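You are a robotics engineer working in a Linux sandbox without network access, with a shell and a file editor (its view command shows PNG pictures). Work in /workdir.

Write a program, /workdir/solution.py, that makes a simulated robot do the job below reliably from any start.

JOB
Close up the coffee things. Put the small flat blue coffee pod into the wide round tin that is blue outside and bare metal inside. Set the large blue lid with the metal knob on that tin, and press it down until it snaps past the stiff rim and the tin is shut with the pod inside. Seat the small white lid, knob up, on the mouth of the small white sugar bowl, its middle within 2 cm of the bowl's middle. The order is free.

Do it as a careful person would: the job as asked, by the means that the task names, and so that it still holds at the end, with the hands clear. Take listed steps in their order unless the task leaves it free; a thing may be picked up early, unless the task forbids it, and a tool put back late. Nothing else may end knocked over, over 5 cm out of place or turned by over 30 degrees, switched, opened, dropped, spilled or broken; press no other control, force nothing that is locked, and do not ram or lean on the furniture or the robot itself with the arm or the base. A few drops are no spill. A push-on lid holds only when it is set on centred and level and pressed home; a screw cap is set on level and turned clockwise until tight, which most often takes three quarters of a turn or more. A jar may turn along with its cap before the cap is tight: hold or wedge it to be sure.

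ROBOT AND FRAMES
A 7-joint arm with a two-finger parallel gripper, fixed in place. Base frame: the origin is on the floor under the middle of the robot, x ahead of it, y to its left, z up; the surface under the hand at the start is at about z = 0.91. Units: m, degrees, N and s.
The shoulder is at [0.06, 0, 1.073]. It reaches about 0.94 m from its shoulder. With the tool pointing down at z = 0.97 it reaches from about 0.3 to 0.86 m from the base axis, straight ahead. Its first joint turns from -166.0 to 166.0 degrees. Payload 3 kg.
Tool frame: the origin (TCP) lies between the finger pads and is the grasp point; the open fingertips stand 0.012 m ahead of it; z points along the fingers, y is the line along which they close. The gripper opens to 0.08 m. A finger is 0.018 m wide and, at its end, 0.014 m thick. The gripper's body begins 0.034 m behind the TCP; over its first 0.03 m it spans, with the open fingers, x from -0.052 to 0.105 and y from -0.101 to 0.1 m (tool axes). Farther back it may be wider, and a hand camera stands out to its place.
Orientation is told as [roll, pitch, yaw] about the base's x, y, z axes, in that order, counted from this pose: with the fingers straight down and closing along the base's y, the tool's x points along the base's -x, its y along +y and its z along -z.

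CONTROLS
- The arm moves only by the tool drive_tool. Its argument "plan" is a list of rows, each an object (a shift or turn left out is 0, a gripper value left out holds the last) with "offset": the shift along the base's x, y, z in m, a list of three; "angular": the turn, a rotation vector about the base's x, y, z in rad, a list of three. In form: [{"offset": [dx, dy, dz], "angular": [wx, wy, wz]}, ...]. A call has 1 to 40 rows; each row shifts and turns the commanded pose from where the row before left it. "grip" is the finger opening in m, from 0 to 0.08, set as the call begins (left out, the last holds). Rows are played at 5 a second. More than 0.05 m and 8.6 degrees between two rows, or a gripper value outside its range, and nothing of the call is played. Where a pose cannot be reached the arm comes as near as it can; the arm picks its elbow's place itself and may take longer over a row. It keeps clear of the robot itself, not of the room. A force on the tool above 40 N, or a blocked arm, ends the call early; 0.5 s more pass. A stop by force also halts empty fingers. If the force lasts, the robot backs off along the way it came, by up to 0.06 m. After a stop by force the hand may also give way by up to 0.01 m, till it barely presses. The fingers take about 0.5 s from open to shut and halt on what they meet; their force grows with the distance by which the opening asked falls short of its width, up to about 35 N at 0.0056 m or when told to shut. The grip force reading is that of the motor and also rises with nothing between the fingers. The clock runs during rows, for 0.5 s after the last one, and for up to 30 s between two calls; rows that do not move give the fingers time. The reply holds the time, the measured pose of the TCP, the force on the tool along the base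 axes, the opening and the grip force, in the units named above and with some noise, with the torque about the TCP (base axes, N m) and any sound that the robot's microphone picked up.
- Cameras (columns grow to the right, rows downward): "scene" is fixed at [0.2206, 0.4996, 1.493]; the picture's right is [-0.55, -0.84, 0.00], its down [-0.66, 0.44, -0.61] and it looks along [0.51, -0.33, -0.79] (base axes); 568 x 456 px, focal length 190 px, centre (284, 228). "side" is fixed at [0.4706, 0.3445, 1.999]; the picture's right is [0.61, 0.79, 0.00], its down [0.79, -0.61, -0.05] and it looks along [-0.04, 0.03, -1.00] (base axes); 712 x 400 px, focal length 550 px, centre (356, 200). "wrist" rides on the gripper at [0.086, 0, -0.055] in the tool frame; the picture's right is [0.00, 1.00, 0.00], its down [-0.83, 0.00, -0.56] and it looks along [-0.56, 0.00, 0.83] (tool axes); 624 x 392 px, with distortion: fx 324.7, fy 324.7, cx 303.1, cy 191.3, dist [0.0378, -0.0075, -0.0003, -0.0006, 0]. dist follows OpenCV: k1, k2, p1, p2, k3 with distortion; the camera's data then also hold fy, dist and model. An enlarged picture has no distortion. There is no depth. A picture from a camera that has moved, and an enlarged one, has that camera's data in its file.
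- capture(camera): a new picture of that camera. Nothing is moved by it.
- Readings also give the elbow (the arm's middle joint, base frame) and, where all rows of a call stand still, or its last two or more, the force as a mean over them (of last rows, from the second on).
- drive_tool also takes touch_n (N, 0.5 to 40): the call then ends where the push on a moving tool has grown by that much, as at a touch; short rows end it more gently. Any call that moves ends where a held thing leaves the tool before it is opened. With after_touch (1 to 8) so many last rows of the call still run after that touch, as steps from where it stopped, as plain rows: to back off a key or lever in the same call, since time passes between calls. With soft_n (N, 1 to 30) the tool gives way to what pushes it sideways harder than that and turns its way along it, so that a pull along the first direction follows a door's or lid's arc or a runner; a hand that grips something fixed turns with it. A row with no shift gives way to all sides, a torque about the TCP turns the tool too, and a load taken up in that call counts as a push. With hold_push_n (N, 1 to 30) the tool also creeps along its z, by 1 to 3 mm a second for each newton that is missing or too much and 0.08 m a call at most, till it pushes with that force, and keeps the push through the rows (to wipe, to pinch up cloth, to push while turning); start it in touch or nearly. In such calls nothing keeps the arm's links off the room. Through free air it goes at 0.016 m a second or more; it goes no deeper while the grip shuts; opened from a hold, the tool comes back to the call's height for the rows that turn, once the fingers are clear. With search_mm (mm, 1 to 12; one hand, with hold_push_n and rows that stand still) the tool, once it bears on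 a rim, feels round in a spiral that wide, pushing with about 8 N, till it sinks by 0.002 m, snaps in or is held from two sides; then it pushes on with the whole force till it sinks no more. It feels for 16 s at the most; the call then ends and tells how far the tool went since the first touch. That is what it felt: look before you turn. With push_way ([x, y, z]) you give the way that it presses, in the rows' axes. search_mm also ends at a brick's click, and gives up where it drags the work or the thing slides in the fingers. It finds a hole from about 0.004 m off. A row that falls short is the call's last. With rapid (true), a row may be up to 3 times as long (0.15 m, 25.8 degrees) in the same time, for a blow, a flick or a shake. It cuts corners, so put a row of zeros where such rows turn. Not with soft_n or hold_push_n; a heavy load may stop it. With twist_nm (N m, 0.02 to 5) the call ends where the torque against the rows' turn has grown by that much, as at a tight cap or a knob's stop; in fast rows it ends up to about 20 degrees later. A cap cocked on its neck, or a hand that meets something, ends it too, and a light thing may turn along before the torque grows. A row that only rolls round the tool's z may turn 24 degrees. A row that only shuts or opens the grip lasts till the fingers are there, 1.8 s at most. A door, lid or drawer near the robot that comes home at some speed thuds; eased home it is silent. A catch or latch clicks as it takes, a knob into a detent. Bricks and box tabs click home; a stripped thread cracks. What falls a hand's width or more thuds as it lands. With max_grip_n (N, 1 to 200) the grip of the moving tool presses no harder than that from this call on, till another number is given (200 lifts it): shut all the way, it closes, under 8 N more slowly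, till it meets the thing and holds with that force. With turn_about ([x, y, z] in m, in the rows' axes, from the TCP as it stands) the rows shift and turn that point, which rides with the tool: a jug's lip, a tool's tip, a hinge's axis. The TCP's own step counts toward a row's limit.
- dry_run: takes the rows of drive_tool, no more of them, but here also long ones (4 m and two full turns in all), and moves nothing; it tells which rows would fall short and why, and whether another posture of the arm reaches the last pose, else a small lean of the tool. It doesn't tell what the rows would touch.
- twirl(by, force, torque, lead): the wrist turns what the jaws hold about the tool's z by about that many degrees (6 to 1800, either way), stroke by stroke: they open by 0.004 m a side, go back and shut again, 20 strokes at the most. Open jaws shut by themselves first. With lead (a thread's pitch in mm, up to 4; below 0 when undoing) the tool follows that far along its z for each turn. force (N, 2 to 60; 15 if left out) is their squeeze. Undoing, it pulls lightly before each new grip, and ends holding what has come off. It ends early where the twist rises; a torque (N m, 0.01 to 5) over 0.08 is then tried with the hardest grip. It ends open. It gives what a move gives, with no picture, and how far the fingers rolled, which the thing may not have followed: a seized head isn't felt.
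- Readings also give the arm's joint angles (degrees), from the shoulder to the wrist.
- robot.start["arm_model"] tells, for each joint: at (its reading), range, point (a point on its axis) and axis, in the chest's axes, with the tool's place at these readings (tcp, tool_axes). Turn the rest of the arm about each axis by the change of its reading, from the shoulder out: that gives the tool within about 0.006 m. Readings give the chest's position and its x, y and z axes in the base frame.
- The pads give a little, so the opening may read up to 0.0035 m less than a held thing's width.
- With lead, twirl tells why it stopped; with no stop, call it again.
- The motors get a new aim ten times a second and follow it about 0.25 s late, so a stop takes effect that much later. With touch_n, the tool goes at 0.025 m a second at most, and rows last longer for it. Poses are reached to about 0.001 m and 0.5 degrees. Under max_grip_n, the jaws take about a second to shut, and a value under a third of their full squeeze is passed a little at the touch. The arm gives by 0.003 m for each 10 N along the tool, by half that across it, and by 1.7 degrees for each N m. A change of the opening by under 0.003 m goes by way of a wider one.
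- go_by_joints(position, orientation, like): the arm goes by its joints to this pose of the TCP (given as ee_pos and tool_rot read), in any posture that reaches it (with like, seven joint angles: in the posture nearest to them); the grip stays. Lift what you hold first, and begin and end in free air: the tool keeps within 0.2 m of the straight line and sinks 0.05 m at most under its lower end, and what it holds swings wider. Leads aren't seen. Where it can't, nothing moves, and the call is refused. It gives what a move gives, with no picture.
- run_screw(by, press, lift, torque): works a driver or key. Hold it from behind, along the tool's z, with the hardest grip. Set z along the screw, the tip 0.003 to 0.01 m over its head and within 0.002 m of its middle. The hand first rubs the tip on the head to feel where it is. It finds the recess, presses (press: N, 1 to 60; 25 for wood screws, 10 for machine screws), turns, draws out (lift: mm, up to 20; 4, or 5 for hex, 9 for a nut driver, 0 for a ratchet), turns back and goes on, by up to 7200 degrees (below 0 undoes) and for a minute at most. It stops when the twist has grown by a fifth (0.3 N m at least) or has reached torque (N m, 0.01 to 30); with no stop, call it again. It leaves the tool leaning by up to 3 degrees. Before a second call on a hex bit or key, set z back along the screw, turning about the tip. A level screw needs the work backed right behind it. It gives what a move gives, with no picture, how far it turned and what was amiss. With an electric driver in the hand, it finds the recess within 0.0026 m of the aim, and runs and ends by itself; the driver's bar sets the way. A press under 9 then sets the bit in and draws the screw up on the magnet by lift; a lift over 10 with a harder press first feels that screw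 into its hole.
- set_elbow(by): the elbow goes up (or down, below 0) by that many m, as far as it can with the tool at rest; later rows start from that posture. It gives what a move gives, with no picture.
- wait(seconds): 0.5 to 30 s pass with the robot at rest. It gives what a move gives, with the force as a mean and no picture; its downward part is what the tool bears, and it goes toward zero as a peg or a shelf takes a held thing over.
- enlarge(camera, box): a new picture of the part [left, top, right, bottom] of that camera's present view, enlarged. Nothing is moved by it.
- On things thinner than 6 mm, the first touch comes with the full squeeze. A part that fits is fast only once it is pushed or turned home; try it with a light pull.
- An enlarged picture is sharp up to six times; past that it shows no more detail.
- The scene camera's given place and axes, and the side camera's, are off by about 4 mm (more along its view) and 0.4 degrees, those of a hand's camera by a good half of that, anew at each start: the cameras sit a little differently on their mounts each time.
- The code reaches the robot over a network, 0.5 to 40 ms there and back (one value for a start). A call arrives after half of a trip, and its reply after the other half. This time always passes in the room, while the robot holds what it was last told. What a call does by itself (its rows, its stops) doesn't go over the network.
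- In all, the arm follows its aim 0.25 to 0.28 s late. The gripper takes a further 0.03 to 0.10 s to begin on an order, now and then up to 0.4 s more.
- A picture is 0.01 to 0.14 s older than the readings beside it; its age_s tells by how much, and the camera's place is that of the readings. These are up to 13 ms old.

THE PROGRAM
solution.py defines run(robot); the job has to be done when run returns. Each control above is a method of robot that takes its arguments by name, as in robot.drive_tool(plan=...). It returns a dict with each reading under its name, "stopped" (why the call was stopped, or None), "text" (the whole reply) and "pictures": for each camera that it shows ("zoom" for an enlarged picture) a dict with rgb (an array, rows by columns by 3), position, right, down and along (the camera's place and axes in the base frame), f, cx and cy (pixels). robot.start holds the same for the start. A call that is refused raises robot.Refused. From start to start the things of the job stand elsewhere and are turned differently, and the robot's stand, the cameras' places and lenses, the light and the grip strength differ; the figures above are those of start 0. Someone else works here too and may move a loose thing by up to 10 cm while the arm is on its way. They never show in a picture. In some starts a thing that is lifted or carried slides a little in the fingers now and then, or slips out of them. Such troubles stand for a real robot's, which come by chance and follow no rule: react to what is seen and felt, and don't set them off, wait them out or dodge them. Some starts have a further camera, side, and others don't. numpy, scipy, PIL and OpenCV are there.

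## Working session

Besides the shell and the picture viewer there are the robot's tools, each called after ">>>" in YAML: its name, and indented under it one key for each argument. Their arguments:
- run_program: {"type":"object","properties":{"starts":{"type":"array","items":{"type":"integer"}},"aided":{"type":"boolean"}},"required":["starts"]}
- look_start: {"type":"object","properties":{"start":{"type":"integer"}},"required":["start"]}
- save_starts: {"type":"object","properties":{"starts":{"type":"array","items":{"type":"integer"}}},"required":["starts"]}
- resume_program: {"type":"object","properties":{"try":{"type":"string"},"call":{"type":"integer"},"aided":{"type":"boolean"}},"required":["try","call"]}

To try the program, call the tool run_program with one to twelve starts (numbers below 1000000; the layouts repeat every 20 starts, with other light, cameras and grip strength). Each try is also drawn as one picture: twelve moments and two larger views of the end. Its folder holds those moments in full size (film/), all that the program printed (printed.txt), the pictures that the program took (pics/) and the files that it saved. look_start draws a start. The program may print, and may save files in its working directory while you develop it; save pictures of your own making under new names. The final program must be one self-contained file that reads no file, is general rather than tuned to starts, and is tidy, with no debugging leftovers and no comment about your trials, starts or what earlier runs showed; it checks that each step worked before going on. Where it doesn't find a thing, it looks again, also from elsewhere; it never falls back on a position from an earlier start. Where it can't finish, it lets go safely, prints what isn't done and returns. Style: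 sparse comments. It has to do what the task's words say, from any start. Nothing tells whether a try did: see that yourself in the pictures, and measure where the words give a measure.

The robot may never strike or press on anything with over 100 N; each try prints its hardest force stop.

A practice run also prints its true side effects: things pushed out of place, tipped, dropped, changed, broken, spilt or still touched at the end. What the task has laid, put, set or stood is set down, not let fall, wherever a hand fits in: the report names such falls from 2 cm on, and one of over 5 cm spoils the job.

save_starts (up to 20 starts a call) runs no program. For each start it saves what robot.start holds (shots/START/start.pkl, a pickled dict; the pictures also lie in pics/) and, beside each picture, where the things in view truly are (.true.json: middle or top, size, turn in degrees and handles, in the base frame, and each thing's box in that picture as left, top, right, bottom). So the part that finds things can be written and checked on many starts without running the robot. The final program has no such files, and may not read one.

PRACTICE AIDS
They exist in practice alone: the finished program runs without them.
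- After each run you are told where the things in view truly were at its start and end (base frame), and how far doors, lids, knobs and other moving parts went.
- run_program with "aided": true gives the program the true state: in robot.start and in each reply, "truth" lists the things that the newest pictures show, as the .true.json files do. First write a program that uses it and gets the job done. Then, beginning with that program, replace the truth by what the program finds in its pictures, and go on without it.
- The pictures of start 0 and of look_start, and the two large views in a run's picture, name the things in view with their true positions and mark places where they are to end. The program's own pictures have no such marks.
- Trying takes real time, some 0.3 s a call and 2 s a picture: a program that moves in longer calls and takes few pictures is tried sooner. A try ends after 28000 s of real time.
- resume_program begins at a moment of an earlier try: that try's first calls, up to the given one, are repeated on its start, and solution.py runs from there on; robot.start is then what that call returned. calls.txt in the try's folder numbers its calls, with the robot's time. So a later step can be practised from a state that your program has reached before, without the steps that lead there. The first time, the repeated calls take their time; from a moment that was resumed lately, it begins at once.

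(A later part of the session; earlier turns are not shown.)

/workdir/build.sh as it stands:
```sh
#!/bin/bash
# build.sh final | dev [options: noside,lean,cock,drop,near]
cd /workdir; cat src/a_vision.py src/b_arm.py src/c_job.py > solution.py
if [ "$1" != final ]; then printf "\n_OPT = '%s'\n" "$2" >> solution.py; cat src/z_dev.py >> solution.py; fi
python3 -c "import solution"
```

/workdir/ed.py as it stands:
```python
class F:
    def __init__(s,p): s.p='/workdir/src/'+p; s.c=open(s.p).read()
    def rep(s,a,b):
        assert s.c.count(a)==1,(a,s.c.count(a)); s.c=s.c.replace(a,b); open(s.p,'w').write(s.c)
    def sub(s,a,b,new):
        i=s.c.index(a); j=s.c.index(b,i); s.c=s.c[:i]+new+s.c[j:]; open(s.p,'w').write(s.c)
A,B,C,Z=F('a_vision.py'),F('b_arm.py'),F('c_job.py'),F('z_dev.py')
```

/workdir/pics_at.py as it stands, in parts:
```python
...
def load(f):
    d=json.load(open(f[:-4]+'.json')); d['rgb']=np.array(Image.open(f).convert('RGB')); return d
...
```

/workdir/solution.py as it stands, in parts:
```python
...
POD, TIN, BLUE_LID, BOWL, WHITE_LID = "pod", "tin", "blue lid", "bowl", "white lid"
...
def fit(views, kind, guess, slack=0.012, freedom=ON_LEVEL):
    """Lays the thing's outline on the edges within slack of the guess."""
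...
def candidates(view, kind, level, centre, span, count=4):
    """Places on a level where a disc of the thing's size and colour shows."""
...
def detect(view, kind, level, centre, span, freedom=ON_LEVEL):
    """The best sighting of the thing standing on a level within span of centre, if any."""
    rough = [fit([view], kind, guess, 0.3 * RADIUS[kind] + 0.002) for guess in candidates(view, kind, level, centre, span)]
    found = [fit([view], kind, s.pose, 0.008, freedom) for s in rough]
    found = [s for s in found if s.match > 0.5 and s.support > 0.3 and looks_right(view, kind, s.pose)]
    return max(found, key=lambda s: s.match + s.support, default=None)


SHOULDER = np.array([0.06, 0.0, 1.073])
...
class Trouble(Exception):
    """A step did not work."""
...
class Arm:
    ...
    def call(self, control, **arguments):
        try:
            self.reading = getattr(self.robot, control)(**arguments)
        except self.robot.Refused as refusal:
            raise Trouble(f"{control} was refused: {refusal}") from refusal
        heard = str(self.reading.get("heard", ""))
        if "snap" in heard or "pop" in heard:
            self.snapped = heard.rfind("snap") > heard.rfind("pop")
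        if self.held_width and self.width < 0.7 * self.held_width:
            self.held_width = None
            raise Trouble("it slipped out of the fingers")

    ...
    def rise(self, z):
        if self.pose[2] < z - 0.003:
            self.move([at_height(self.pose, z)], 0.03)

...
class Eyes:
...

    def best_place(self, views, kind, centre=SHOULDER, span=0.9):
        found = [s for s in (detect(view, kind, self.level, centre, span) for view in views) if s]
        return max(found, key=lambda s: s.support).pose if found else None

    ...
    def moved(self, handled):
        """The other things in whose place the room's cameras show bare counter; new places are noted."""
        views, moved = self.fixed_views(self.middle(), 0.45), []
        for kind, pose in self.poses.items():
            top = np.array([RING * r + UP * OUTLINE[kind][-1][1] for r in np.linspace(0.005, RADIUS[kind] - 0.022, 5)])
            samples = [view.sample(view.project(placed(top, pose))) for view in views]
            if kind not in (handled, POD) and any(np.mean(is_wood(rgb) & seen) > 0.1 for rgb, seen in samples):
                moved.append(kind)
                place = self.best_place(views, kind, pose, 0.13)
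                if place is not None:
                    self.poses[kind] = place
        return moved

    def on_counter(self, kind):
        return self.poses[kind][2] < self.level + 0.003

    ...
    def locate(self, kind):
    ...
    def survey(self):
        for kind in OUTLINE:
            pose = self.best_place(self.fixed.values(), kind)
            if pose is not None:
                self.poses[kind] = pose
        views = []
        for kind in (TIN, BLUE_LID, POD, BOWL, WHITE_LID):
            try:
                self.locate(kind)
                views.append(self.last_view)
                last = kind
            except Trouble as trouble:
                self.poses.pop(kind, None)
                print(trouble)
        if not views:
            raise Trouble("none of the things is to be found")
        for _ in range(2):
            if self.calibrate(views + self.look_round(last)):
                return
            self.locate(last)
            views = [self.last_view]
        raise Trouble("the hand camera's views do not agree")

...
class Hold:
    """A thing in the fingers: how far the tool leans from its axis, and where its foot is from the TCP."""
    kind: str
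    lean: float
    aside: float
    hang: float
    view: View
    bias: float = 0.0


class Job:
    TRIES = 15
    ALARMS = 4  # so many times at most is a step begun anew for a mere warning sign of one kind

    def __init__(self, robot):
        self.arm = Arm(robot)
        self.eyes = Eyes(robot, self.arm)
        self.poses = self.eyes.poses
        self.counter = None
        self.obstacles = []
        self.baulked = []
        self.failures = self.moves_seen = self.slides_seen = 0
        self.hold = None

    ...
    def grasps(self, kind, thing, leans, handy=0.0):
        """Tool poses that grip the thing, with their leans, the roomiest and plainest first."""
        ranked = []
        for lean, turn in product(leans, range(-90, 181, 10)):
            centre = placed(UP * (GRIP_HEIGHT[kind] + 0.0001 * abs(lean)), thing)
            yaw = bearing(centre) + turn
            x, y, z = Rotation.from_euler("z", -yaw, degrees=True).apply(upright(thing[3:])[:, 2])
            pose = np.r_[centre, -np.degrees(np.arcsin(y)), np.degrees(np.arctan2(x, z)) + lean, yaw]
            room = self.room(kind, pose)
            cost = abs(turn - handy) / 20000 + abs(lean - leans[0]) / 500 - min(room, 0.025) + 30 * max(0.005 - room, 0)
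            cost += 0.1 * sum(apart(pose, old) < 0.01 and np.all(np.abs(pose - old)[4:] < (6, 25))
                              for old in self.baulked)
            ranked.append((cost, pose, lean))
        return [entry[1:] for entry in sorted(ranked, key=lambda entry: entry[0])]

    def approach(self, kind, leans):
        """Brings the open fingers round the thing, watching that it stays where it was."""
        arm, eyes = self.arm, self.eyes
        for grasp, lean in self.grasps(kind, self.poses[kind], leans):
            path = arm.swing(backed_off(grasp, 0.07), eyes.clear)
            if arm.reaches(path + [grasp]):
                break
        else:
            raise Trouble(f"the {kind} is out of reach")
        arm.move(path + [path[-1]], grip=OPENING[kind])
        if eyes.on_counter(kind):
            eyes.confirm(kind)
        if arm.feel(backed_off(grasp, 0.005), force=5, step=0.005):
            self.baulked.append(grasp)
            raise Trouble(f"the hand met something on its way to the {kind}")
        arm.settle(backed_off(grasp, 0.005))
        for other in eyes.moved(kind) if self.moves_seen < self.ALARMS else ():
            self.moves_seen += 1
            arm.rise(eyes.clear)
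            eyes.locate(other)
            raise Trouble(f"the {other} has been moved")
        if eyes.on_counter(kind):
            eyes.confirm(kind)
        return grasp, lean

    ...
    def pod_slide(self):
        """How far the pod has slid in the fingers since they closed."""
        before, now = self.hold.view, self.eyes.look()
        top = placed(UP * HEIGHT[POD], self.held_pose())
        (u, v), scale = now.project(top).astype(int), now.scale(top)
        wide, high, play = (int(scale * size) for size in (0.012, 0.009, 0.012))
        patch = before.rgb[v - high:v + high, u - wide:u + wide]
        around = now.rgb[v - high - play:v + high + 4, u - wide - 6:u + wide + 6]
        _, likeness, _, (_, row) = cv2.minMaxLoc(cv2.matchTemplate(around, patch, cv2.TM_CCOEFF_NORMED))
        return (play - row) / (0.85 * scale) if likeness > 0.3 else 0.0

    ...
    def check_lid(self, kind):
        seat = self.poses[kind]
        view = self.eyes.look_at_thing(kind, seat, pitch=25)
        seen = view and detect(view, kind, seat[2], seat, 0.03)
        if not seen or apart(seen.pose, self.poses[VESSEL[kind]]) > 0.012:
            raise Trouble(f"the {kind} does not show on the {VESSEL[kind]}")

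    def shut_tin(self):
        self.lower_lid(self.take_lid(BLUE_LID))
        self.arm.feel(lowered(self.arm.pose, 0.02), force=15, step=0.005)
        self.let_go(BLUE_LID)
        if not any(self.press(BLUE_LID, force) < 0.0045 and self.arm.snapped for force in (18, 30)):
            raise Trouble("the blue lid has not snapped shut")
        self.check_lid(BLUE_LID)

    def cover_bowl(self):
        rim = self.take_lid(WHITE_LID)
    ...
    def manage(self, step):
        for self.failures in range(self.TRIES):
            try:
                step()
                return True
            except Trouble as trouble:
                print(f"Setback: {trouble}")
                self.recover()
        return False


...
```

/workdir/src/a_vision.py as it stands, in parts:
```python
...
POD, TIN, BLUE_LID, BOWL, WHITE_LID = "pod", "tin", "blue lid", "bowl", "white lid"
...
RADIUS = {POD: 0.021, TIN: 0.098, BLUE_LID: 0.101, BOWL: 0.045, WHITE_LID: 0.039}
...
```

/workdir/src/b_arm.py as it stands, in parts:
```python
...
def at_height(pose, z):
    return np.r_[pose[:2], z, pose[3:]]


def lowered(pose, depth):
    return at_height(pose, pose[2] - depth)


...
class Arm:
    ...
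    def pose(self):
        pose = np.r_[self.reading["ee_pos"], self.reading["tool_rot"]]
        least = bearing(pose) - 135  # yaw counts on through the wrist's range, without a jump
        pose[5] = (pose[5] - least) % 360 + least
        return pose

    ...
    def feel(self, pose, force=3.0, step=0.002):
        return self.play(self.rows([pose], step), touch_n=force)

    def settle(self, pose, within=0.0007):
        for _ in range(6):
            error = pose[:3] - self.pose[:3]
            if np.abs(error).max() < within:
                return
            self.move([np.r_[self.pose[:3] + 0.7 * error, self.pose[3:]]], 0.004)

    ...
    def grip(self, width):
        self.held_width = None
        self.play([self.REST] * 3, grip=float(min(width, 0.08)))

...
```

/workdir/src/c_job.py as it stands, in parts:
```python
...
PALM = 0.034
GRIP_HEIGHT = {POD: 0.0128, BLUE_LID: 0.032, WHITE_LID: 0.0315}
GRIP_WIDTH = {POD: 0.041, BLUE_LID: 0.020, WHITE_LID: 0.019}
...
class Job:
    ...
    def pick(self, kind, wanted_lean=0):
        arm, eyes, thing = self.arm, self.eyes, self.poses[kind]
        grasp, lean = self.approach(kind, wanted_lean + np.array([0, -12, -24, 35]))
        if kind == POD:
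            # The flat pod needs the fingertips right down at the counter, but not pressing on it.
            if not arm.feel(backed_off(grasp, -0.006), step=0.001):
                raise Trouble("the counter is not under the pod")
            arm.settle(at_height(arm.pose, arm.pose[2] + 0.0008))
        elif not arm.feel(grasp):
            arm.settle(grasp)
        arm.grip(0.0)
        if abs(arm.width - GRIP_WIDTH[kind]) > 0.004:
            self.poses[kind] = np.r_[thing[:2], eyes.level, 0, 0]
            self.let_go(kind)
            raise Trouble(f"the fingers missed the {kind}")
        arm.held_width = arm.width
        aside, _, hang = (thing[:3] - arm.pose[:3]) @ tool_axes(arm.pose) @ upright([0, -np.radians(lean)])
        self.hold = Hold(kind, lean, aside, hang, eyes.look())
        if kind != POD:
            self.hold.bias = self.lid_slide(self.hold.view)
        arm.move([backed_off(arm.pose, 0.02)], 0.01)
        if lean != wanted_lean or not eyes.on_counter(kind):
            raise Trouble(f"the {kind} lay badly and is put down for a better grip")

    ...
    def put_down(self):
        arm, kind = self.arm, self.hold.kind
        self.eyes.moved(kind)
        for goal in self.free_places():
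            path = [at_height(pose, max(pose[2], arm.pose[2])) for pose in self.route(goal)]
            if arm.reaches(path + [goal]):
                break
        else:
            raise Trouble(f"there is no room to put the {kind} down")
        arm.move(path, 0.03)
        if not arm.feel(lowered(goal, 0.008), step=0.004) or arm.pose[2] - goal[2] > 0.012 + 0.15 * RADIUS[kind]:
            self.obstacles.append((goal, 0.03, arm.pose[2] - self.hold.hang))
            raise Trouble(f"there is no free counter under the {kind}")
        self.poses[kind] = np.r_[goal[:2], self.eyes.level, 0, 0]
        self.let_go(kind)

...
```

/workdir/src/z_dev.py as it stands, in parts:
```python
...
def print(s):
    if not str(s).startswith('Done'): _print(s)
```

```bash
cd /workdir && cat > jit.py <<'E'
import glob,re,sys,numpy as np
R=[]
for f in sorted(glob.glob('runs/'+sys.argv[1]+'/log.txt')):
    L=open(f).read().split('\n'); loc=None
    for i,l in enumerate(L):
        m=re.search(r"locate\['(.*?)'\] -> (\[.*?\])",l)
        if m: kind=m.group(1); loc=np.array(eval(m.group(2)))
        if "{'touch_n': 5}" in l and 'stopped' not in l and loc is not None:
            p,rot=[np.array(eval(x)) for x in re.findall(r'(\[[^\]]*\])',l)[:2]]; J=eval(re.search(r'J(\[.*?\])',l).group(1))
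            if abs(rot[1])>3: continue
            h={'pod':0.0128,'blue lid':0.032,'white lid':0.0315}.get(kind)
            if h is None: continue
            e=(p-loc[:3]-[0,0,h+0.005])*1e3
            if np.abs(e).max()>8: continue
            tz=np.nan
            if kind=='pod':
                for x in L[i+1:i+14]:
                    if "{'touch_n': 3.0}" in x and 'stopped' in x: tz=(eval(re.findall(r'(\[[^\]]*\])',x)[0])[2]-loc[2]-0.012)*1e3; break
            R.append((J[3],np.linalg.norm(e),e[2],tz,J[1],J[2]))
R=np.array(R)
for a,b in ((0,100),(100,130),(130,145),(145,152),(152,158),(158,180)):
    r=R[(R[:,0]>=a)&(R[:,0]<b)]; t=r[:,3][~np.isnan(r[:,3])]
    print(a,b,len(r),'err',np.percentile(r[:,1],[50,90,100]).round(1),'z',np.percentile(r[:,2],[0,50,100]).round(1),'touch',len(t),np.percentile(t,[0,50,100]).round(1) if len(t) else '')
E
python3 jit.py '0[12][0-9]*'; python3 -c "
import pickle;d=pickle.load(open('shots/1000/start.pkl','rb'));print([j['range'] for j in d['arm_model']['joints']] if 'joints' in d['arm_model'] else d['arm_model'])"; grep -l "passed its limit" runs/*/log.txt
```

```text
0 100 84 err [2.2 5.  6.4] z [-6.3 -0.2  3.3] touch 5 [0.3 0.5 0.9]
100 130 73 err [1.8 4.3 5.4] z [-5.4  0.   2.8] touch 16 [-0.4  0.3  1.3]
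130 145 70 err [1.8 2.9 3.5] z [-3.4  0.1  2.9] touch 19 [0.1 0.4 1.6]
145 152 44 err [2.  3.7 4.1] z [-4.1  0.3  3.9] touch 12 [-0.6  0.5  1.3]
152 158 31 err [1.4 3.3 4.7] z [-3.6  0.6  4.4] touch 16 [0.  0.5 1.1]
158 180 26 err [1.7 3.2 3.8] z [-3.8 -0.4  3. ] touch 14 [-0.5  0.4  1.1]
{'at': [68.17, -6.6, 21.08, 96.1, 2.37, 90.07, 89.11], 'range': [[-164.0, 164.0], [-99.0, 99.0], [-164.0, 164.0], [6.0, 174.0], [-164.0, 164.0], [-33.0, 179.0], [-209.0, 119.0]], 'point': [[0.06, 0.0, 0.0], [0.06, 0.0, 0.0], [0.0465, -0.0337, 0.3139], [0.0474, 0.0483, 0.3228], [0.0498, 0.4322, 0.4057], [0.0498, 0.4322, 0.4057], [0.0512, 0.5202, 0.2987]], 'axis': [[0.0, 0.0, 1.0], [-0.9283, 0.3718, 0.0], [-0.0428, -0.1068, 0.9934], [-0.999, 0.0153, -0.0414], [0.0153, 0.9999, 0.0012], [-0.9999, 0.0153, 0.0], [0.0, 0.0001, -1.0]], 'slides': [False, False, False, False, False, False, False], 'tcp': [0.0512, 0.5202, 0.1987], 'tool_axes': [[-1.0, -0.0002, 0.0], [-0.0002, 1.0, 0.0001], [0.0, 0.0001, -1.0]]}
runs/026_start64/log.txt
```

```bash
cd /workdir && cat > jit2.py <<'E'
import glob,re,sys,numpy as np
R=[]
P=lambda l:np.array(eval(re.findall(r'(\[[^\]]*\])',l)[0]))
for f in sorted(glob.glob('runs/'+sys.argv[1]+'/log.txt')):
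    L=open(f).read().split('\n'); loc=None
    for i,l in enumerate(L):
        m=re.search(r"locate\['(.*?)'\] -> (\[.*?\])",l)
        if m: kind=m.group(1); loc=np.array(eval(m.group(2)))
        if 'perched' in l or 'let_go' in l: loc=None
        if "{'touch_n': 5}" in l and 'stopped' not in l and loc is not None and 'drive' in L[i-3]:
            p,rot=[np.array(eval(x)) for x in re.findall(r'(\[[^\]]*\])',l)[:2]]; J=eval(re.search(r'J(\[.*?\])',l).group(1))
            if abs(rot[1])>3: continue
            h={'pod':0.0128,'blue lid':0.032,'white lid':0.0315}.get(kind)
            e=(p-loc[:3]-[0,0,h+0.005])*1e3; b=(P(L[i-3])-loc[:3]-[0,0,h+0.07])*1e3
            R.append((np.linalg.norm(e),f[5:-8],kind,b.round(1),e.round(1),J[3]))
R.sort(key=lambda r:-r[0]); print(len(R))
for r in R[:10]: print(*r[1:])
b=np.array([r[3] for r in R]); e=np.array([r[4] for r in R]); print(b.std(0),e.std(0),b.mean(0),e.mean(0),[np.corrcoef(b[:,k],e[:,k])[0,1].round(2) for k in range(3)])
E
python3 jit2.py '0[12][0-9]*' | tail -1;  python3 jit2.py '02[0-9]*'
```

```text
[ 1.23544162  1.14832852 20.72423312] [1.06528191 1.05581376 1.86014944] [-5.22388060e-03 -4.40298507e-02 -7.04776119e+00] [ 0.03544776  0.03283582 -0.3119403 ] [np.float64(-0.35), np.float64(-0.51), np.float64(0.78)]
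94
025_start56 blue lid [-0.2  2.  -0.9] [ 1.3 -4.   3.3] 91
025_start59 blue lid [ 1.7 -3.7 -2.3] [ 2.4  2.6 -1.2] 92
025_start62 pod [ 0.6  1.1 -1.3] [ 1.7 -0.9  3. ] 164
020_start46 pod [-3.  0.  1.] [ 3.4 -0.2  0.2] 118
020_start48 pod [ 0.8 -0.9  0.5] [-1.5  2.7 -0.9] 149
025_start56 blue lid [-3.1 -0.9  1.2] [2.7 0.7 1.6] 93
020_start45 white lid [ 0.9 -0.8 -0.4] [-2.1  1.7  1.7] 126
026_start64 pod [-1.   1.5  0.5] [ 2.5 -1.5 -1. ] 163
025_start62 blue lid [2.4 0.7 2.1] [ 0.6 -1.  -2.7] 112
025_start60 white lid [ 2. -1.  2.] [ 2.1  1.9 -0.4] 132
[1.24809724 1.25242183 1.12069103] [1.07658103 1.0963895  0.99664273] [0.04148936 0.01276596 0.11489362] [0.22340426 0.04787234 0.00106383] [np.float64(-0.27), np.float64(-0.54), np.float64(-0.48)]
```

```bash
cd /workdir && grep -h "calibrate" runs/0[12]*/log.txt | awk '{print $5,$NF}' | sort | uniq -c; python3 - <<'E'
from ed import *
C.rep("GRIP_HEIGHT = {POD: 0.0128,","GRIP_HEIGHT = {POD: 0.0136,")
C.sub("        if kind == POD:\n            # The flat pod","        arm.grip(0.0)",'''        if not arm.feel(grasp, step=0.001):
            arm.settle(grasp)
''')
C.rep("""        if not arm.feel(lowered(goal, 0.008), step=0.004) or arm.pose[2] - goal[2] > 0.012 + 0.15 * RADIUS[kind]:
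""","""        touched = arm.feel(lowered(goal, -0.008), step=0.005) or arm.feel(lowered(goal, 0.008), step=0.001)
        if not touched or arm.pose[2] - goal[2] > 0.012 + 0.15 * RADIUS[kind]:
""")
E
grep -n "lowered(\|at_height(.*\[2\] [+-]" src/*.py | cut -c1-150
```

```text
      6  self.look_round(last)):
      1 True 0.9088
      2 True 0.9090
      1 True 0.9092
      5 True 0.9093
      6 True 0.9094
      5 True 0.9095
      4 True 0.9096
      4 True 0.9097
      7 True 0.9098
      7 True 0.9099
     12 True 0.9100
      4 True 0.9101
      6 True 0.9102
      3 True 0.9103
      1 True 0.9104
      1 True 0.9106
      1 True 0.9107
      1 True 0.9108
      1 True 0.9109
      1 True 0.9111
      6 in calibrate
src/b_arm.py:32:def lowered(pose, depth):
src/b_arm.py:33:    return at_height(pose, pose[2] - depth)
src/c_job.py:432:        touched = arm.feel(lowered(goal, -0.008), step=0.005) or arm.feel(lowered(goal, 0.008), step=0.001)
src/c_job.py:477:        arm.move([at_height(dip, dip[2] + 0.025)], 0.03)
src/c_job.py:495:            if arm.reaches(path + [lowered(path[-1], 0.04)]):
src/c_job.py:509:                if not arm.feel(lowered(over, 0.03 + slide), force=4):
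src/c_job.py:524:        if not arm.feel(lowered(above, 0.02 + 0.0007 * force), force):
src/c_job.py:539:        self.arm.feel(lowered(self.arm.pose, 0.02), force=15, step=0.005)
src/z_dev.py:76:            self.arm.feel(lowered(p,0.03),4); self.poses[k]=np.r_[rim[:2],self.eyes.level+SEAT[k],0,0]
```

```bash
cd /workdir && for r in 014 015 016 017 018 019 020 021 025 026; do echo -n "$r: "; grep -h "calibrate\[\] -> True" runs/${r}_*/log.txt 2>/dev/null | awk '{printf "%s ", substr($NF,3)}'; echo; done
python3 - <<'E'
import re
from ed import *
B.rep("""def lowered(pose, depth):
    return at_height(pose, pose[2] - depth)""","""def raised(pose, rise):
    return at_height(pose, pose[2] + rise)""")
C.rep("arm.feel(lowered(goal, -0.008), step=0.005) or arm.feel(lowered(goal, 0.008), step=0.001)","arm.feel(raised(goal, 0.008), step=0.005) or arm.feel(raised(goal, -0.008), step=0.001)")
C.rep("at_height(dip, dip[2] + 0.025)","raised(dip, 0.025)")
C.rep("lowered(path[-1], 0.04)","raised(path[-1], -0.04)")
C.rep("lowered(over, 0.03 + slide)","raised(over, -0.03 - slide)")
C.rep("lowered(above, 0.02 + 0.0007 * force)","raised(above, -0.02 - 0.0007 * force)")
C.rep("lowered(self.arm.pose, 0.02)","raised(self.arm.pose, -0.02)")
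Z.rep("lowered(p,0.03)","raised(p,-0.03)")
E
grep -n lowered src/*.py; ./build.sh dev
```

```text
014: 
015: 9099 9093 
016: 9099 9103 9100 9098 9099 9108 9100 9099 9100 9099 9100 9098 
017: 9107 9098 9101 9103 9098 9095 9109 9104 
018: 9106 9088 9100 9102 
019: 9097 9097 9095 9096 
020: 9101 9100 9102 9102 9099 9102 
021: 9094 9093 9095 9101 9095 
025: 9100 9096 9098 9102 9093 9103 
026: 9098 9100 9101 9100 9093 9094 
```

>>> run_program:
  starts: [64,68,69,70,71,72,73,75]
  aided: true

```text
start 64: the program ran to its end; ended at 140 s after 141 calls; force stops 0; side effects: none; picture: runs/027_start64/film.png
truly, at the start (base frame, m): decaf pod middle [0.192, 0.328, 0.915], turned 46.0 degrees; biscuit tin middle [0.332, 0.577, 0.952], turned 131.0 degrees; sugar bowl lid middle [0.514, 0.162, 0.928], turned -65.0 degrees; sugar bowl middle [0.356, 0.331, 0.942], turned -18.0 degrees; lid middle [0.608, 0.368, 0.927], turned -135.0 degrees
truly, at the end (base frame, m): decaf pod middle [0.29, 0.605, 0.919], turned 36.0 degrees; biscuit tin middle [0.334, 0.578, 0.952], turned 131.0 degrees; sugar bowl lid middle [0.357, 0.332, 0.986], turned -40.0 degrees; sugar bowl middle [0.356, 0.331, 0.942], turned -18.0 degrees; lid middle [0.334, 0.577, 0.999], turned -106.0 degrees
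truly, parts that move: tap lever turns from 0 (shut) to 40 (open) degrees: -0 at the start, -0 to -0 on the way, -0 at the end; tap spout turns from 0 (shut) to 60 (open) degrees: 0 at the start, 0 to 0 on the way, 0 at the end

start 68: the program ran to its end; ended at 142 s after 147 calls; force stops 0; side effects: none; picture: runs/027_start68/film.png
truly, at the start (base frame, m): decaf pod middle [0.246, 0.392, 0.915], turned 134.0 degrees; biscuit tin middle [0.358, 0.602, 0.952], turned -71.0 degrees; sugar bowl lid middle [0.436, 0.198, 0.928], turned 37.0 degrees; sugar bowl middle [0.282, 0.288, 0.942], turned -1.0 degrees
truly, at the end (base frame, m): decaf pod middle [0.315, 0.63, 0.919], turned -157.0 degrees; biscuit tin middle [0.358, 0.602, 0.952], turned -71.0 degrees; sugar bowl lid middle [0.283, 0.288, 0.986], turned 57.0 degrees; sugar bowl middle [0.282, 0.288, 0.942], turned -1.0 degrees; lid middle [0.358, 0.602, 0.997], turned -105.0 degrees
truly, parts that move: tap spout turns from 0 (shut) to 60 (open) degrees: 0 at the start, 0 to 0 on the way, 0 at the end; tap lever turns from 0 (shut) to 40 (open) degrees: -0 at the start, -0 to -0 on the way, -0 at the end
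Setback: the white lid is not where it should be

start 69: the program ran to its end; ended at 144 s after 153 calls; force stops 0; side effects: none; picture: runs/027_start69/film.png
truly, at the start (base frame, m): decaf pod middle [0.286, 0.33, 0.915], turned 134.0 degrees; biscuit tin middle [0.336, 0.524, 0.952], turned -119.0 degrees; sugar bowl lid middle [0.389, 0.151, 0.928], turned 4.0 degrees; sugar bowl middle [0.141, 0.381, 0.942], turned -126.0 degrees
truly, at the end (base frame, m): decaf pod middle [0.3, 0.553, 0.919], turned 61.0 degrees; biscuit tin middle [0.336, 0.525, 0.952], turned -119.0 degrees; sugar bowl lid middle [0.142, 0.381, 0.986], turned 47.0 degrees; sugar bowl middle [0.141, 0.381, 0.942], turned -126.0 degrees; lid middle [0.336, 0.524, 0.997], turned -110.0 degrees
truly, parts that move: tap lever turns from 0 (shut) to 40 (open) degrees: -0 at the start, -0 to -0 on the way, -0 at the end; tap spout turns from 0 (shut) to 60 (open) degrees: 0 at the start, 0 to 0 on the way, 0 at the end
Setback: the white lid is not where it should be

start 70: the program ran to its end; ended at 139 s after 149 calls; force stops 0; side effects: none; picture: runs/027_start70/film.png
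truly, at the start (base frame, m): decaf pod middle [0.207, 0.496, 0.915], turned 47.0 degrees; biscuit tin middle [0.439, 0.595, 0.952], turned -130.0 degrees; sugar bowl lid middle [0.373, 0.12, 0.928], turned 138.0 degrees; sugar bowl middle [0.245, 0.245, 0.942], turned -46.0 degrees; lid middle [0.562, 0.4, 0.927], turned -135.0 degrees
truly, at the end (base frame, m): decaf pod middle [0.402, 0.627, 0.919], turned 11.0 degrees; biscuit tin middle [0.44, 0.596, 0.952], turned -130.0 degrees; sugar bowl lid middle [0.245, 0.245, 0.986], turned 166.0 degrees; sugar bowl middle [0.244, 0.245, 0.942], turned -45.0 degrees; lid middle [0.44, 0.596, 0.998], turned -117.0 degrees
truly, parts that move: spray bottle trigger turns from 0 (shut) to 20 (open) degrees: -0 at the start, -0 to -0 on the way, -0 at the end; tap lever turns from 0 (shut) to 40 (open) degrees: -0 at the start, -0 to -0 on the way, -0 at the end; tap spout turns from 0 (shut) to 60 (open) degrees: 0 at the start, 0 to 0 on the way, 0 at the end

start 71: the program ran to its end; ended at 124 s after 122 calls; force stops 0; side effects: none; picture: runs/027_start71/film.png
truly, at the start (base frame, m): decaf pod middle [0.171, 0.471, 0.915], turned -9.0 degrees; biscuit tin middle [0.437, 0.578, 0.952], turned -160.0 degrees; sugar bowl lid middle [0.43, 0.171, 0.928], turned 158.0 degrees; sugar bowl middle [0.31, 0.377, 0.942], turned -152.0 degrees; lid middle [0.603, 0.363, 0.927], turned -135.0 degrees
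truly, at the end (base frame, m): decaf pod middle [0.399, 0.61, 0.919], turned -68.0 degrees; biscuit tin middle [0.437, 0.578, 0.952], turned -160.0 degrees; sugar bowl lid middle [0.312, 0.377, 0.986], turned -174.0 degrees; sugar bowl middle [0.31, 0.377, 0.942], turned -152.0 degrees; lid middle [0.437, 0.578, 0.997], turned -113.0 degrees
truly, parts that move: tap lever turns from 0 (shut) to 40 (open) degrees: -0 at the start, -0 to -0 on the way, -0 at the end

start 72: the program ran to its end; ended at 136 s after 135 calls; force stops 0; side effects: none; picture: runs/027_start72/film.png
truly, at the start (base frame, m): decaf pod middle [0.425, 0.392, 0.915], turned -17.0 degrees; biscuit tin middle [0.424, 0.674, 0.952], turned 31.0 degrees; sugar bowl lid middle [0.44, 0.202, 0.928], turned -117.0 degrees; sugar bowl middle [0.304, 0.304, 0.942], turned 4.0 degrees
truly, at the end (base frame, m): decaf pod middle [0.387, 0.705, 0.919], turned -64.0 degrees; biscuit tin middle [0.424, 0.674, 0.952], turned 31.0 degrees; sugar bowl lid middle [0.303, 0.304, 0.986], turned -97.0 degrees; sugar bowl middle [0.303, 0.304, 0.942], turned 3.0 degrees; lid middle [0.424, 0.674, 0.998], turned -110.0 degrees
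truly, parts that move: tap spout turns from 0 (shut) to 60 (open) degrees: 0 at the start, 0 to 0 on the way, 0 at the end; tap lever turns from 0 (shut) to 40 (open) degrees: -0 at the start, -0 to -0 on the way, -0 at the end

start 73: the program ran to its end; ended at 143 s after 149 calls; force stops 0; side effects: none; picture: runs/027_start73/film.png
truly, at the start (base frame, m): decaf pod middle [0.247, 0.346, 0.915], turned 161.0 degrees; biscuit tin middle [0.426, 0.612, 0.952], turned -43.0 degrees; sugar bowl lid middle [0.394, 0.322, 0.928], turned 17.0 degrees; sugar bowl middle [0.173, 0.431, 0.942], turned -103.0 degrees
truly, at the end (base frame, m): decaf pod middle [0.387, 0.642, 0.919], turned 70.0 degrees; biscuit tin middle [0.426, 0.612, 0.952], turned -43.0 degrees; sugar bowl lid middle [0.173, 0.431, 0.986], turned 48.0 degrees; sugar bowl middle [0.173, 0.43, 0.942], turned -103.0 degrees; lid middle [0.426, 0.612, 0.998], turned -106.0 degrees; tap spout middle [0.182, 0.91, 1.182], turned to 0.0 degrees (shut 0.0, open 60.0)
truly, parts that move: tap spout turns from 0 (shut) to 60 (open) degrees: 0 at the start, 0 to 0 on the way, 0 at the end; tap lever turns from 0 (shut) to 40 (open) degrees: -0 at the start, -0 to -0 on the way, -0 at the end

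start 75: the program ran to its end; ended at 132 s after 137 calls; force stops 0; side effects: none; picture: runs/027_start75/film.png
truly, at the start (base frame, m): decaf pod middle [0.368, 0.145, 0.915], turned -25.0 degrees; biscuit tin middle [0.816, 0.153, 0.952], turned 121.0 degrees; sugar bowl lid middle [0.452, -0.02, 0.928], turned 141.0 degrees; sugar bowl middle [0.576, -0.067, 0.942], turned -99.0 degrees
truly, at the end (base frame, m): decaf pod middle [0.811, 0.201, 0.919], turned -57.0 degrees; biscuit tin middle [0.817, 0.153, 0.952], turned 121.0 degrees; sugar bowl lid middle [0.576, -0.068, 0.986], turned 137.0 degrees; sugar bowl middle [0.576, -0.067, 0.942], turned -99.0 degrees; lid middle [0.817, 0.153, 0.999], turned -157.0 degrees; sponge middle [0.66, -0.39, 0.926]; spray bottle middle [1.06, -0.15, 1.161], turned -90.0 degrees
truly, parts that move: spray bottle trigger turns from 0 (shut) to 20 (open) degrees: -0 at the start, -0 to -0 on the way, -0 at the end; tap spout turns from 0 (shut) to 60 (open) degrees: 0 at the start, 0 to 0 on the way, 0 at the end; tap lever turns from 0 (shut) to 40 (open) degrees: -0 at the start, -0 to -0 on the way, -0 at the end
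```

```bash
cd /workdir && for s in 64 68 75; do grep -A5 "confirm_tin" runs/027_start$s/log.txt | cut -c1-200; done; ls runs/027_start68/film | head -20
```

```text
* t56.5 confirm_tin[] -> None 
  57 drive n3  t57.8 [0.2975,0.5996,0.9689] [21.8,7.8,39.7] F0.1 g0.0409 J[37,25,30,106,14,51,17] 
  58 drive n6 {'touch_n': 3.0} t59.5 [0.2963,0.5999,0.9463] [22.3,7.9,40.3] F0.4 g0.0409 J[37,27,30,107,14,48,16] 
  59 drive n3 {'grip': 0.049} t60.9 [0.2964,0.5999,0.9462] [22.2,7.8,40.3] F-0.06 g0.0487 J[37,27,30,107,14,48,16] 
* t60.9 let_go['pod'] -> None [([0.289,0.604,0.919],0),([0.332,0.577,0.952],0)]
  60 drive n6  t62.6 [0.2968,0.5988,1.0449] [22.1,8.2,40.3] F0.9 g0.0487 J[35,20,31,102,16,60,18] 
* t57.9 confirm_tin[] -> None 
  56 drive n3  t59.1 [0.3241,0.6257,0.9692] [22.0,7.9,39.2] F0.2 g0.0408 J[47,29,18,97,18,55,15] 
  57 drive n6 {'touch_n': 3.0} t60.9 [0.3229,0.6262,0.9448] [21.9,8.0,39.2] F-0.9 g0.0408 J[47,31,18,97,18,52,14] 
  58 drive n3 {'grip': 0.049} t62.2 [0.3229,0.6262,0.9447] [21.9,7.9,39.2] F-0.1 g0.0486 J[47,31,18,97,18,52,14] 
* t62.2 let_go['pod'] -> None [([0.315,0.63,0.919],0),([0.358,0.602,0.952],0)]
  59 drive n6  t64.0 [0.3241,0.6253,1.0431] [21.9,7.9,39.2] F0.2 g0.0486 J[46,25,18,92,18,63,18] 
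* t53.4 confirm_tin[] -> None 
  54 drive n3  t54.5 [0.8148,0.1959,0.9706] [22.4,7.9,-9.7] F1.4 g0.0408 J[22,54,-25,56,45,79,7] 
  55 drive n6 {'touch_n': 3.0} t56.3 [0.8117,0.1938,0.9421] [21.9,8.3,-9.3] F-0.5 g0.0408 J[23,55,-24,58,45,76,5] 
  56 drive n3 {'grip': 0.049} t57.6 [0.8117,0.1936,0.9419] [21.9,8.3,-9.3] F-0.13 g0.0486 J[23,55,-24,58,45,76,5] 
* t57.6 let_go['pod'] -> None [([0.81,0.2,0.919],0),([0.816,0.153,0.952],0)]
  57 drive n7  t59.5 [0.812,0.195,1.046] [21.8,8.1,-9.4] F0.3 g0.0486 J[20,52,-24,47,42,87,12] 
00_0s.png
01_13s.png
02_26s.png
03_42s.png
04_55s.png
05_66s.png
06_79s.png
07_91s.png
08_103s.png
09_118s.png
10_132s.png
11_142s.png
```

View /workdir/runs/027_start68/film.png

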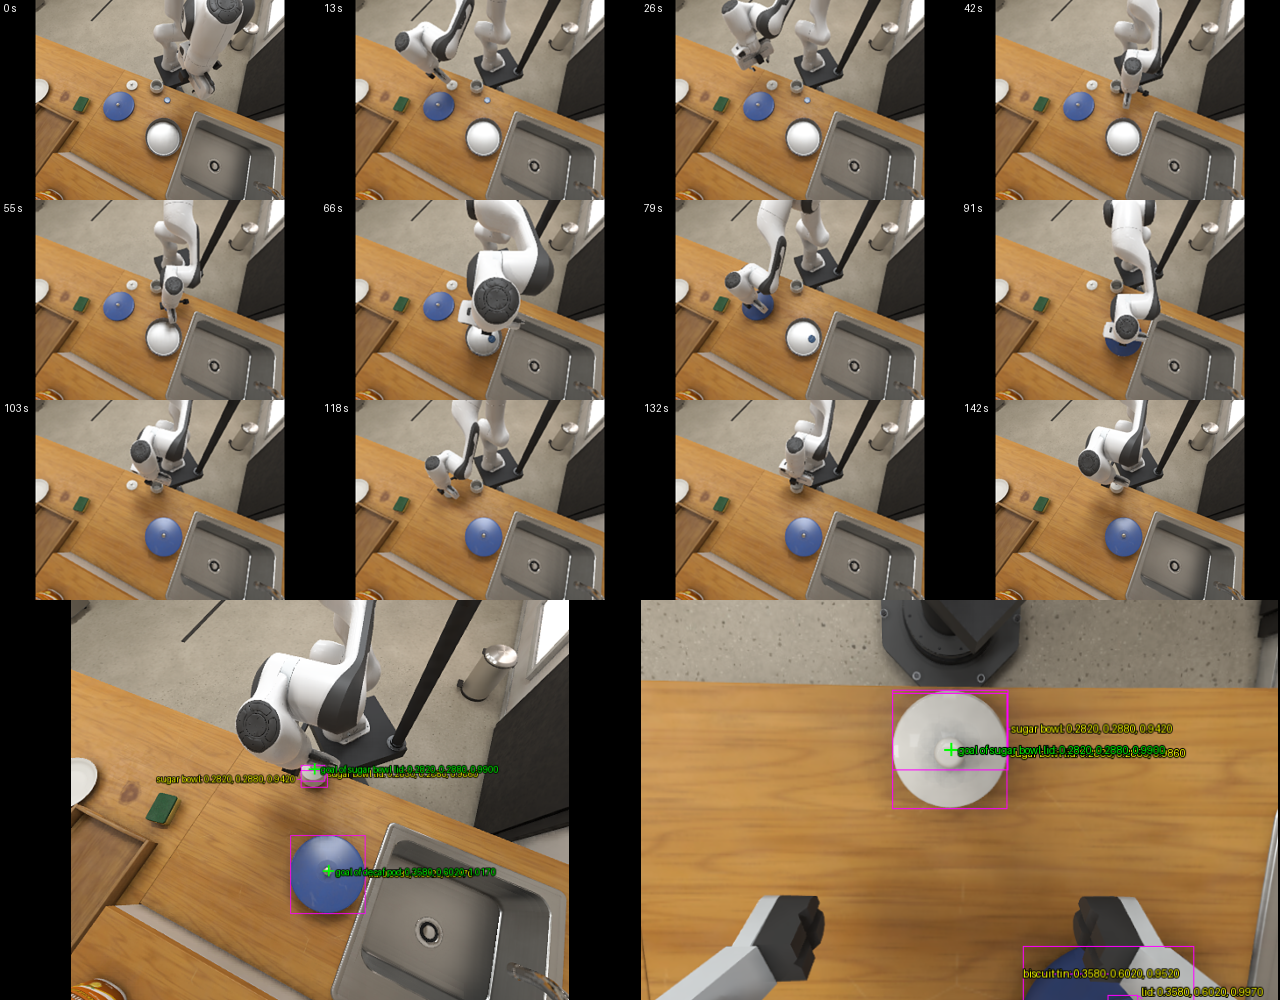

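```bash
cd /workdir && python3 - <<'E'
from ed import *
B.rep("""        try:
            self.reading = getattr(self.robot, control)(**arguments)
        except self.robot.Refused as refusal:
            raise Trouble(f"{control} was refused: {refusal}") from refusal
""","""        self.reading = getattr(self.robot, control)(**arguments)
""")
C.rep("    ALARMS = 4  # so many times at most is a step begun anew for a mere warning sign of one kind\n","    ALARMS = 4  # restarts allowed for each kind of warning sign\n")
C.rep("        self.poses = self.eyes.poses\n","        self.poses = self.eyes.poses\n        self.setbacks = (Trouble, robot.Refused, cv2.error, np.linalg.LinAlgError)\n")
C.rep("""            except Trouble as trouble:
                print(f"Freeing""","""            except self.setbacks as trouble:
                print(f"Freeing""")
C.rep("""            except Trouble as trouble:
                print(f"Setback""","""            except self.setbacks as trouble:
                print(f"Setback""")
C.rep("""    def best_place(self, views, kind, centre=SHOULDER, span=0.9):
        found = [s for s in (detect(view, kind, self.level, centre, span) for view in views) if s]""","""    def best_place(self, views, kind, centre=SHOULDER, span=0.9, level=None):
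        found = [s for s in (detect(view, kind, level or self.level, centre, span) for view in views) if s]""")
C.rep("place = self.best_place(views, kind, pose, 0.13)","place = self.best_place(views, kind, pose, 0.13, pose[2])")
C.rep("""            arm.rise(eyes.clear)
            eyes.locate(other)
""","""            arm.rise(eyes.clear)
            if eyes.on_counter(other):
                eyes.locate(other)
""")
C.rep("""        self.check_lid(BLUE_LID)
""","""        self.check_lid(BLUE_LID)
        del self.poses[TIN]  # the lid now stands for both
""")
A.rep("""    rough = [fit([view], kind, guess, 0.3 * RADIUS[kind] + 0.002) for guess in candidates(view, kind, level, centre, span)]
""","""    guesses = candidates(view, kind, level, centre, span)
    rough = [fit([view], kind, guess, 0.3 * RADIUS[kind] + 0.002) for guess in guesses]
""")
C.rep("""            cost = abs(turn - handy) / 20000 + abs(lean - leans[0]) / 500 - min(room, 0.025) + 30 * max(0.005 - room, 0)
""","""            cost = abs(turn - handy) / 20000 + abs(lean - leans[0]) / 500
            cost += 30 * max(0.005 - room, 0) - min(room, 0.025)
""")
C.rep("""        _, likeness, _, (_, row) = cv2.minMaxLoc(cv2.matchTemplate(around, patch, cv2.TM_CCOEFF_NORMED))
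        return (play - row) /""","""        _, likeness, _, (_, line) = cv2.minMaxLoc(cv2.matchTemplate(around, patch, cv2.TM_CCOEFF_NORMED))
        return (play - line) /""")
C.rep("""        for self.failures in range(self.TRIES):
            try:""","""        for attempt in range(self.TRIES):
            self.failures = attempt
            try:""")
C.rep('''    """A thing in the fingers: how far the tool leans from its axis, and where its foot is from the TCP."""''','''    """A thing in the fingers: the tool's lean from its axis, its foot's place from the TCP, and how it looked."""''')
E
./build.sh final; awk 'length>120{print FILENAME": "FNR": "length}' solution.py; wc -l solution.py; python3 -m pyflakes solution.py 2>&1 | head; python3 - <<'E'
import re,ast
s=open('/workdir/solution.py').read()
for n in set(re.findall(r'def (\w+)',s)+re.findall(r'^([A-Z_]+) =',s,re.M)+re.findall(r'self\.(\w+) =',s)):
    if len(re.findall(r'\b'+n+r'\b',s))<2: print('unused',n)
E
grep -n "#" solution.py | cut -c1-140; grep -nE "open\(|truth|pickle" solution.py
```

```text
971 solution.py
python3.13: No module named pyflakes
unused run
16:# The circles that bound each round thing in a picture: (radius, height over its foot).
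27:# The ways in which a fit may change a pose, each row as long as a likely change.
280:        least = bearing(pose) - 135  # yaw counts on through the wrist's range, without a jump
379:SEAT = {BLUE_LID: 0.070, WHITE_LID: 0.058}  # a lid's foot over the counter, once in place
380:SUNK = {BLUE_LID: 0.008, WHITE_LID: 0.0035}  # the least by which it is then under the rim
381:PLATE = {BLUE_LID: 0.0186, WHITE_LID: 0.0157}  # its height beside the knob
385:# The underside of the gripper's body and of its camera, in the tool frame.
629:    ALARMS = 4  # restarts allowed for each kind of warning sign
918:        del self.poses[TIN]  # the lid now stands for both
```

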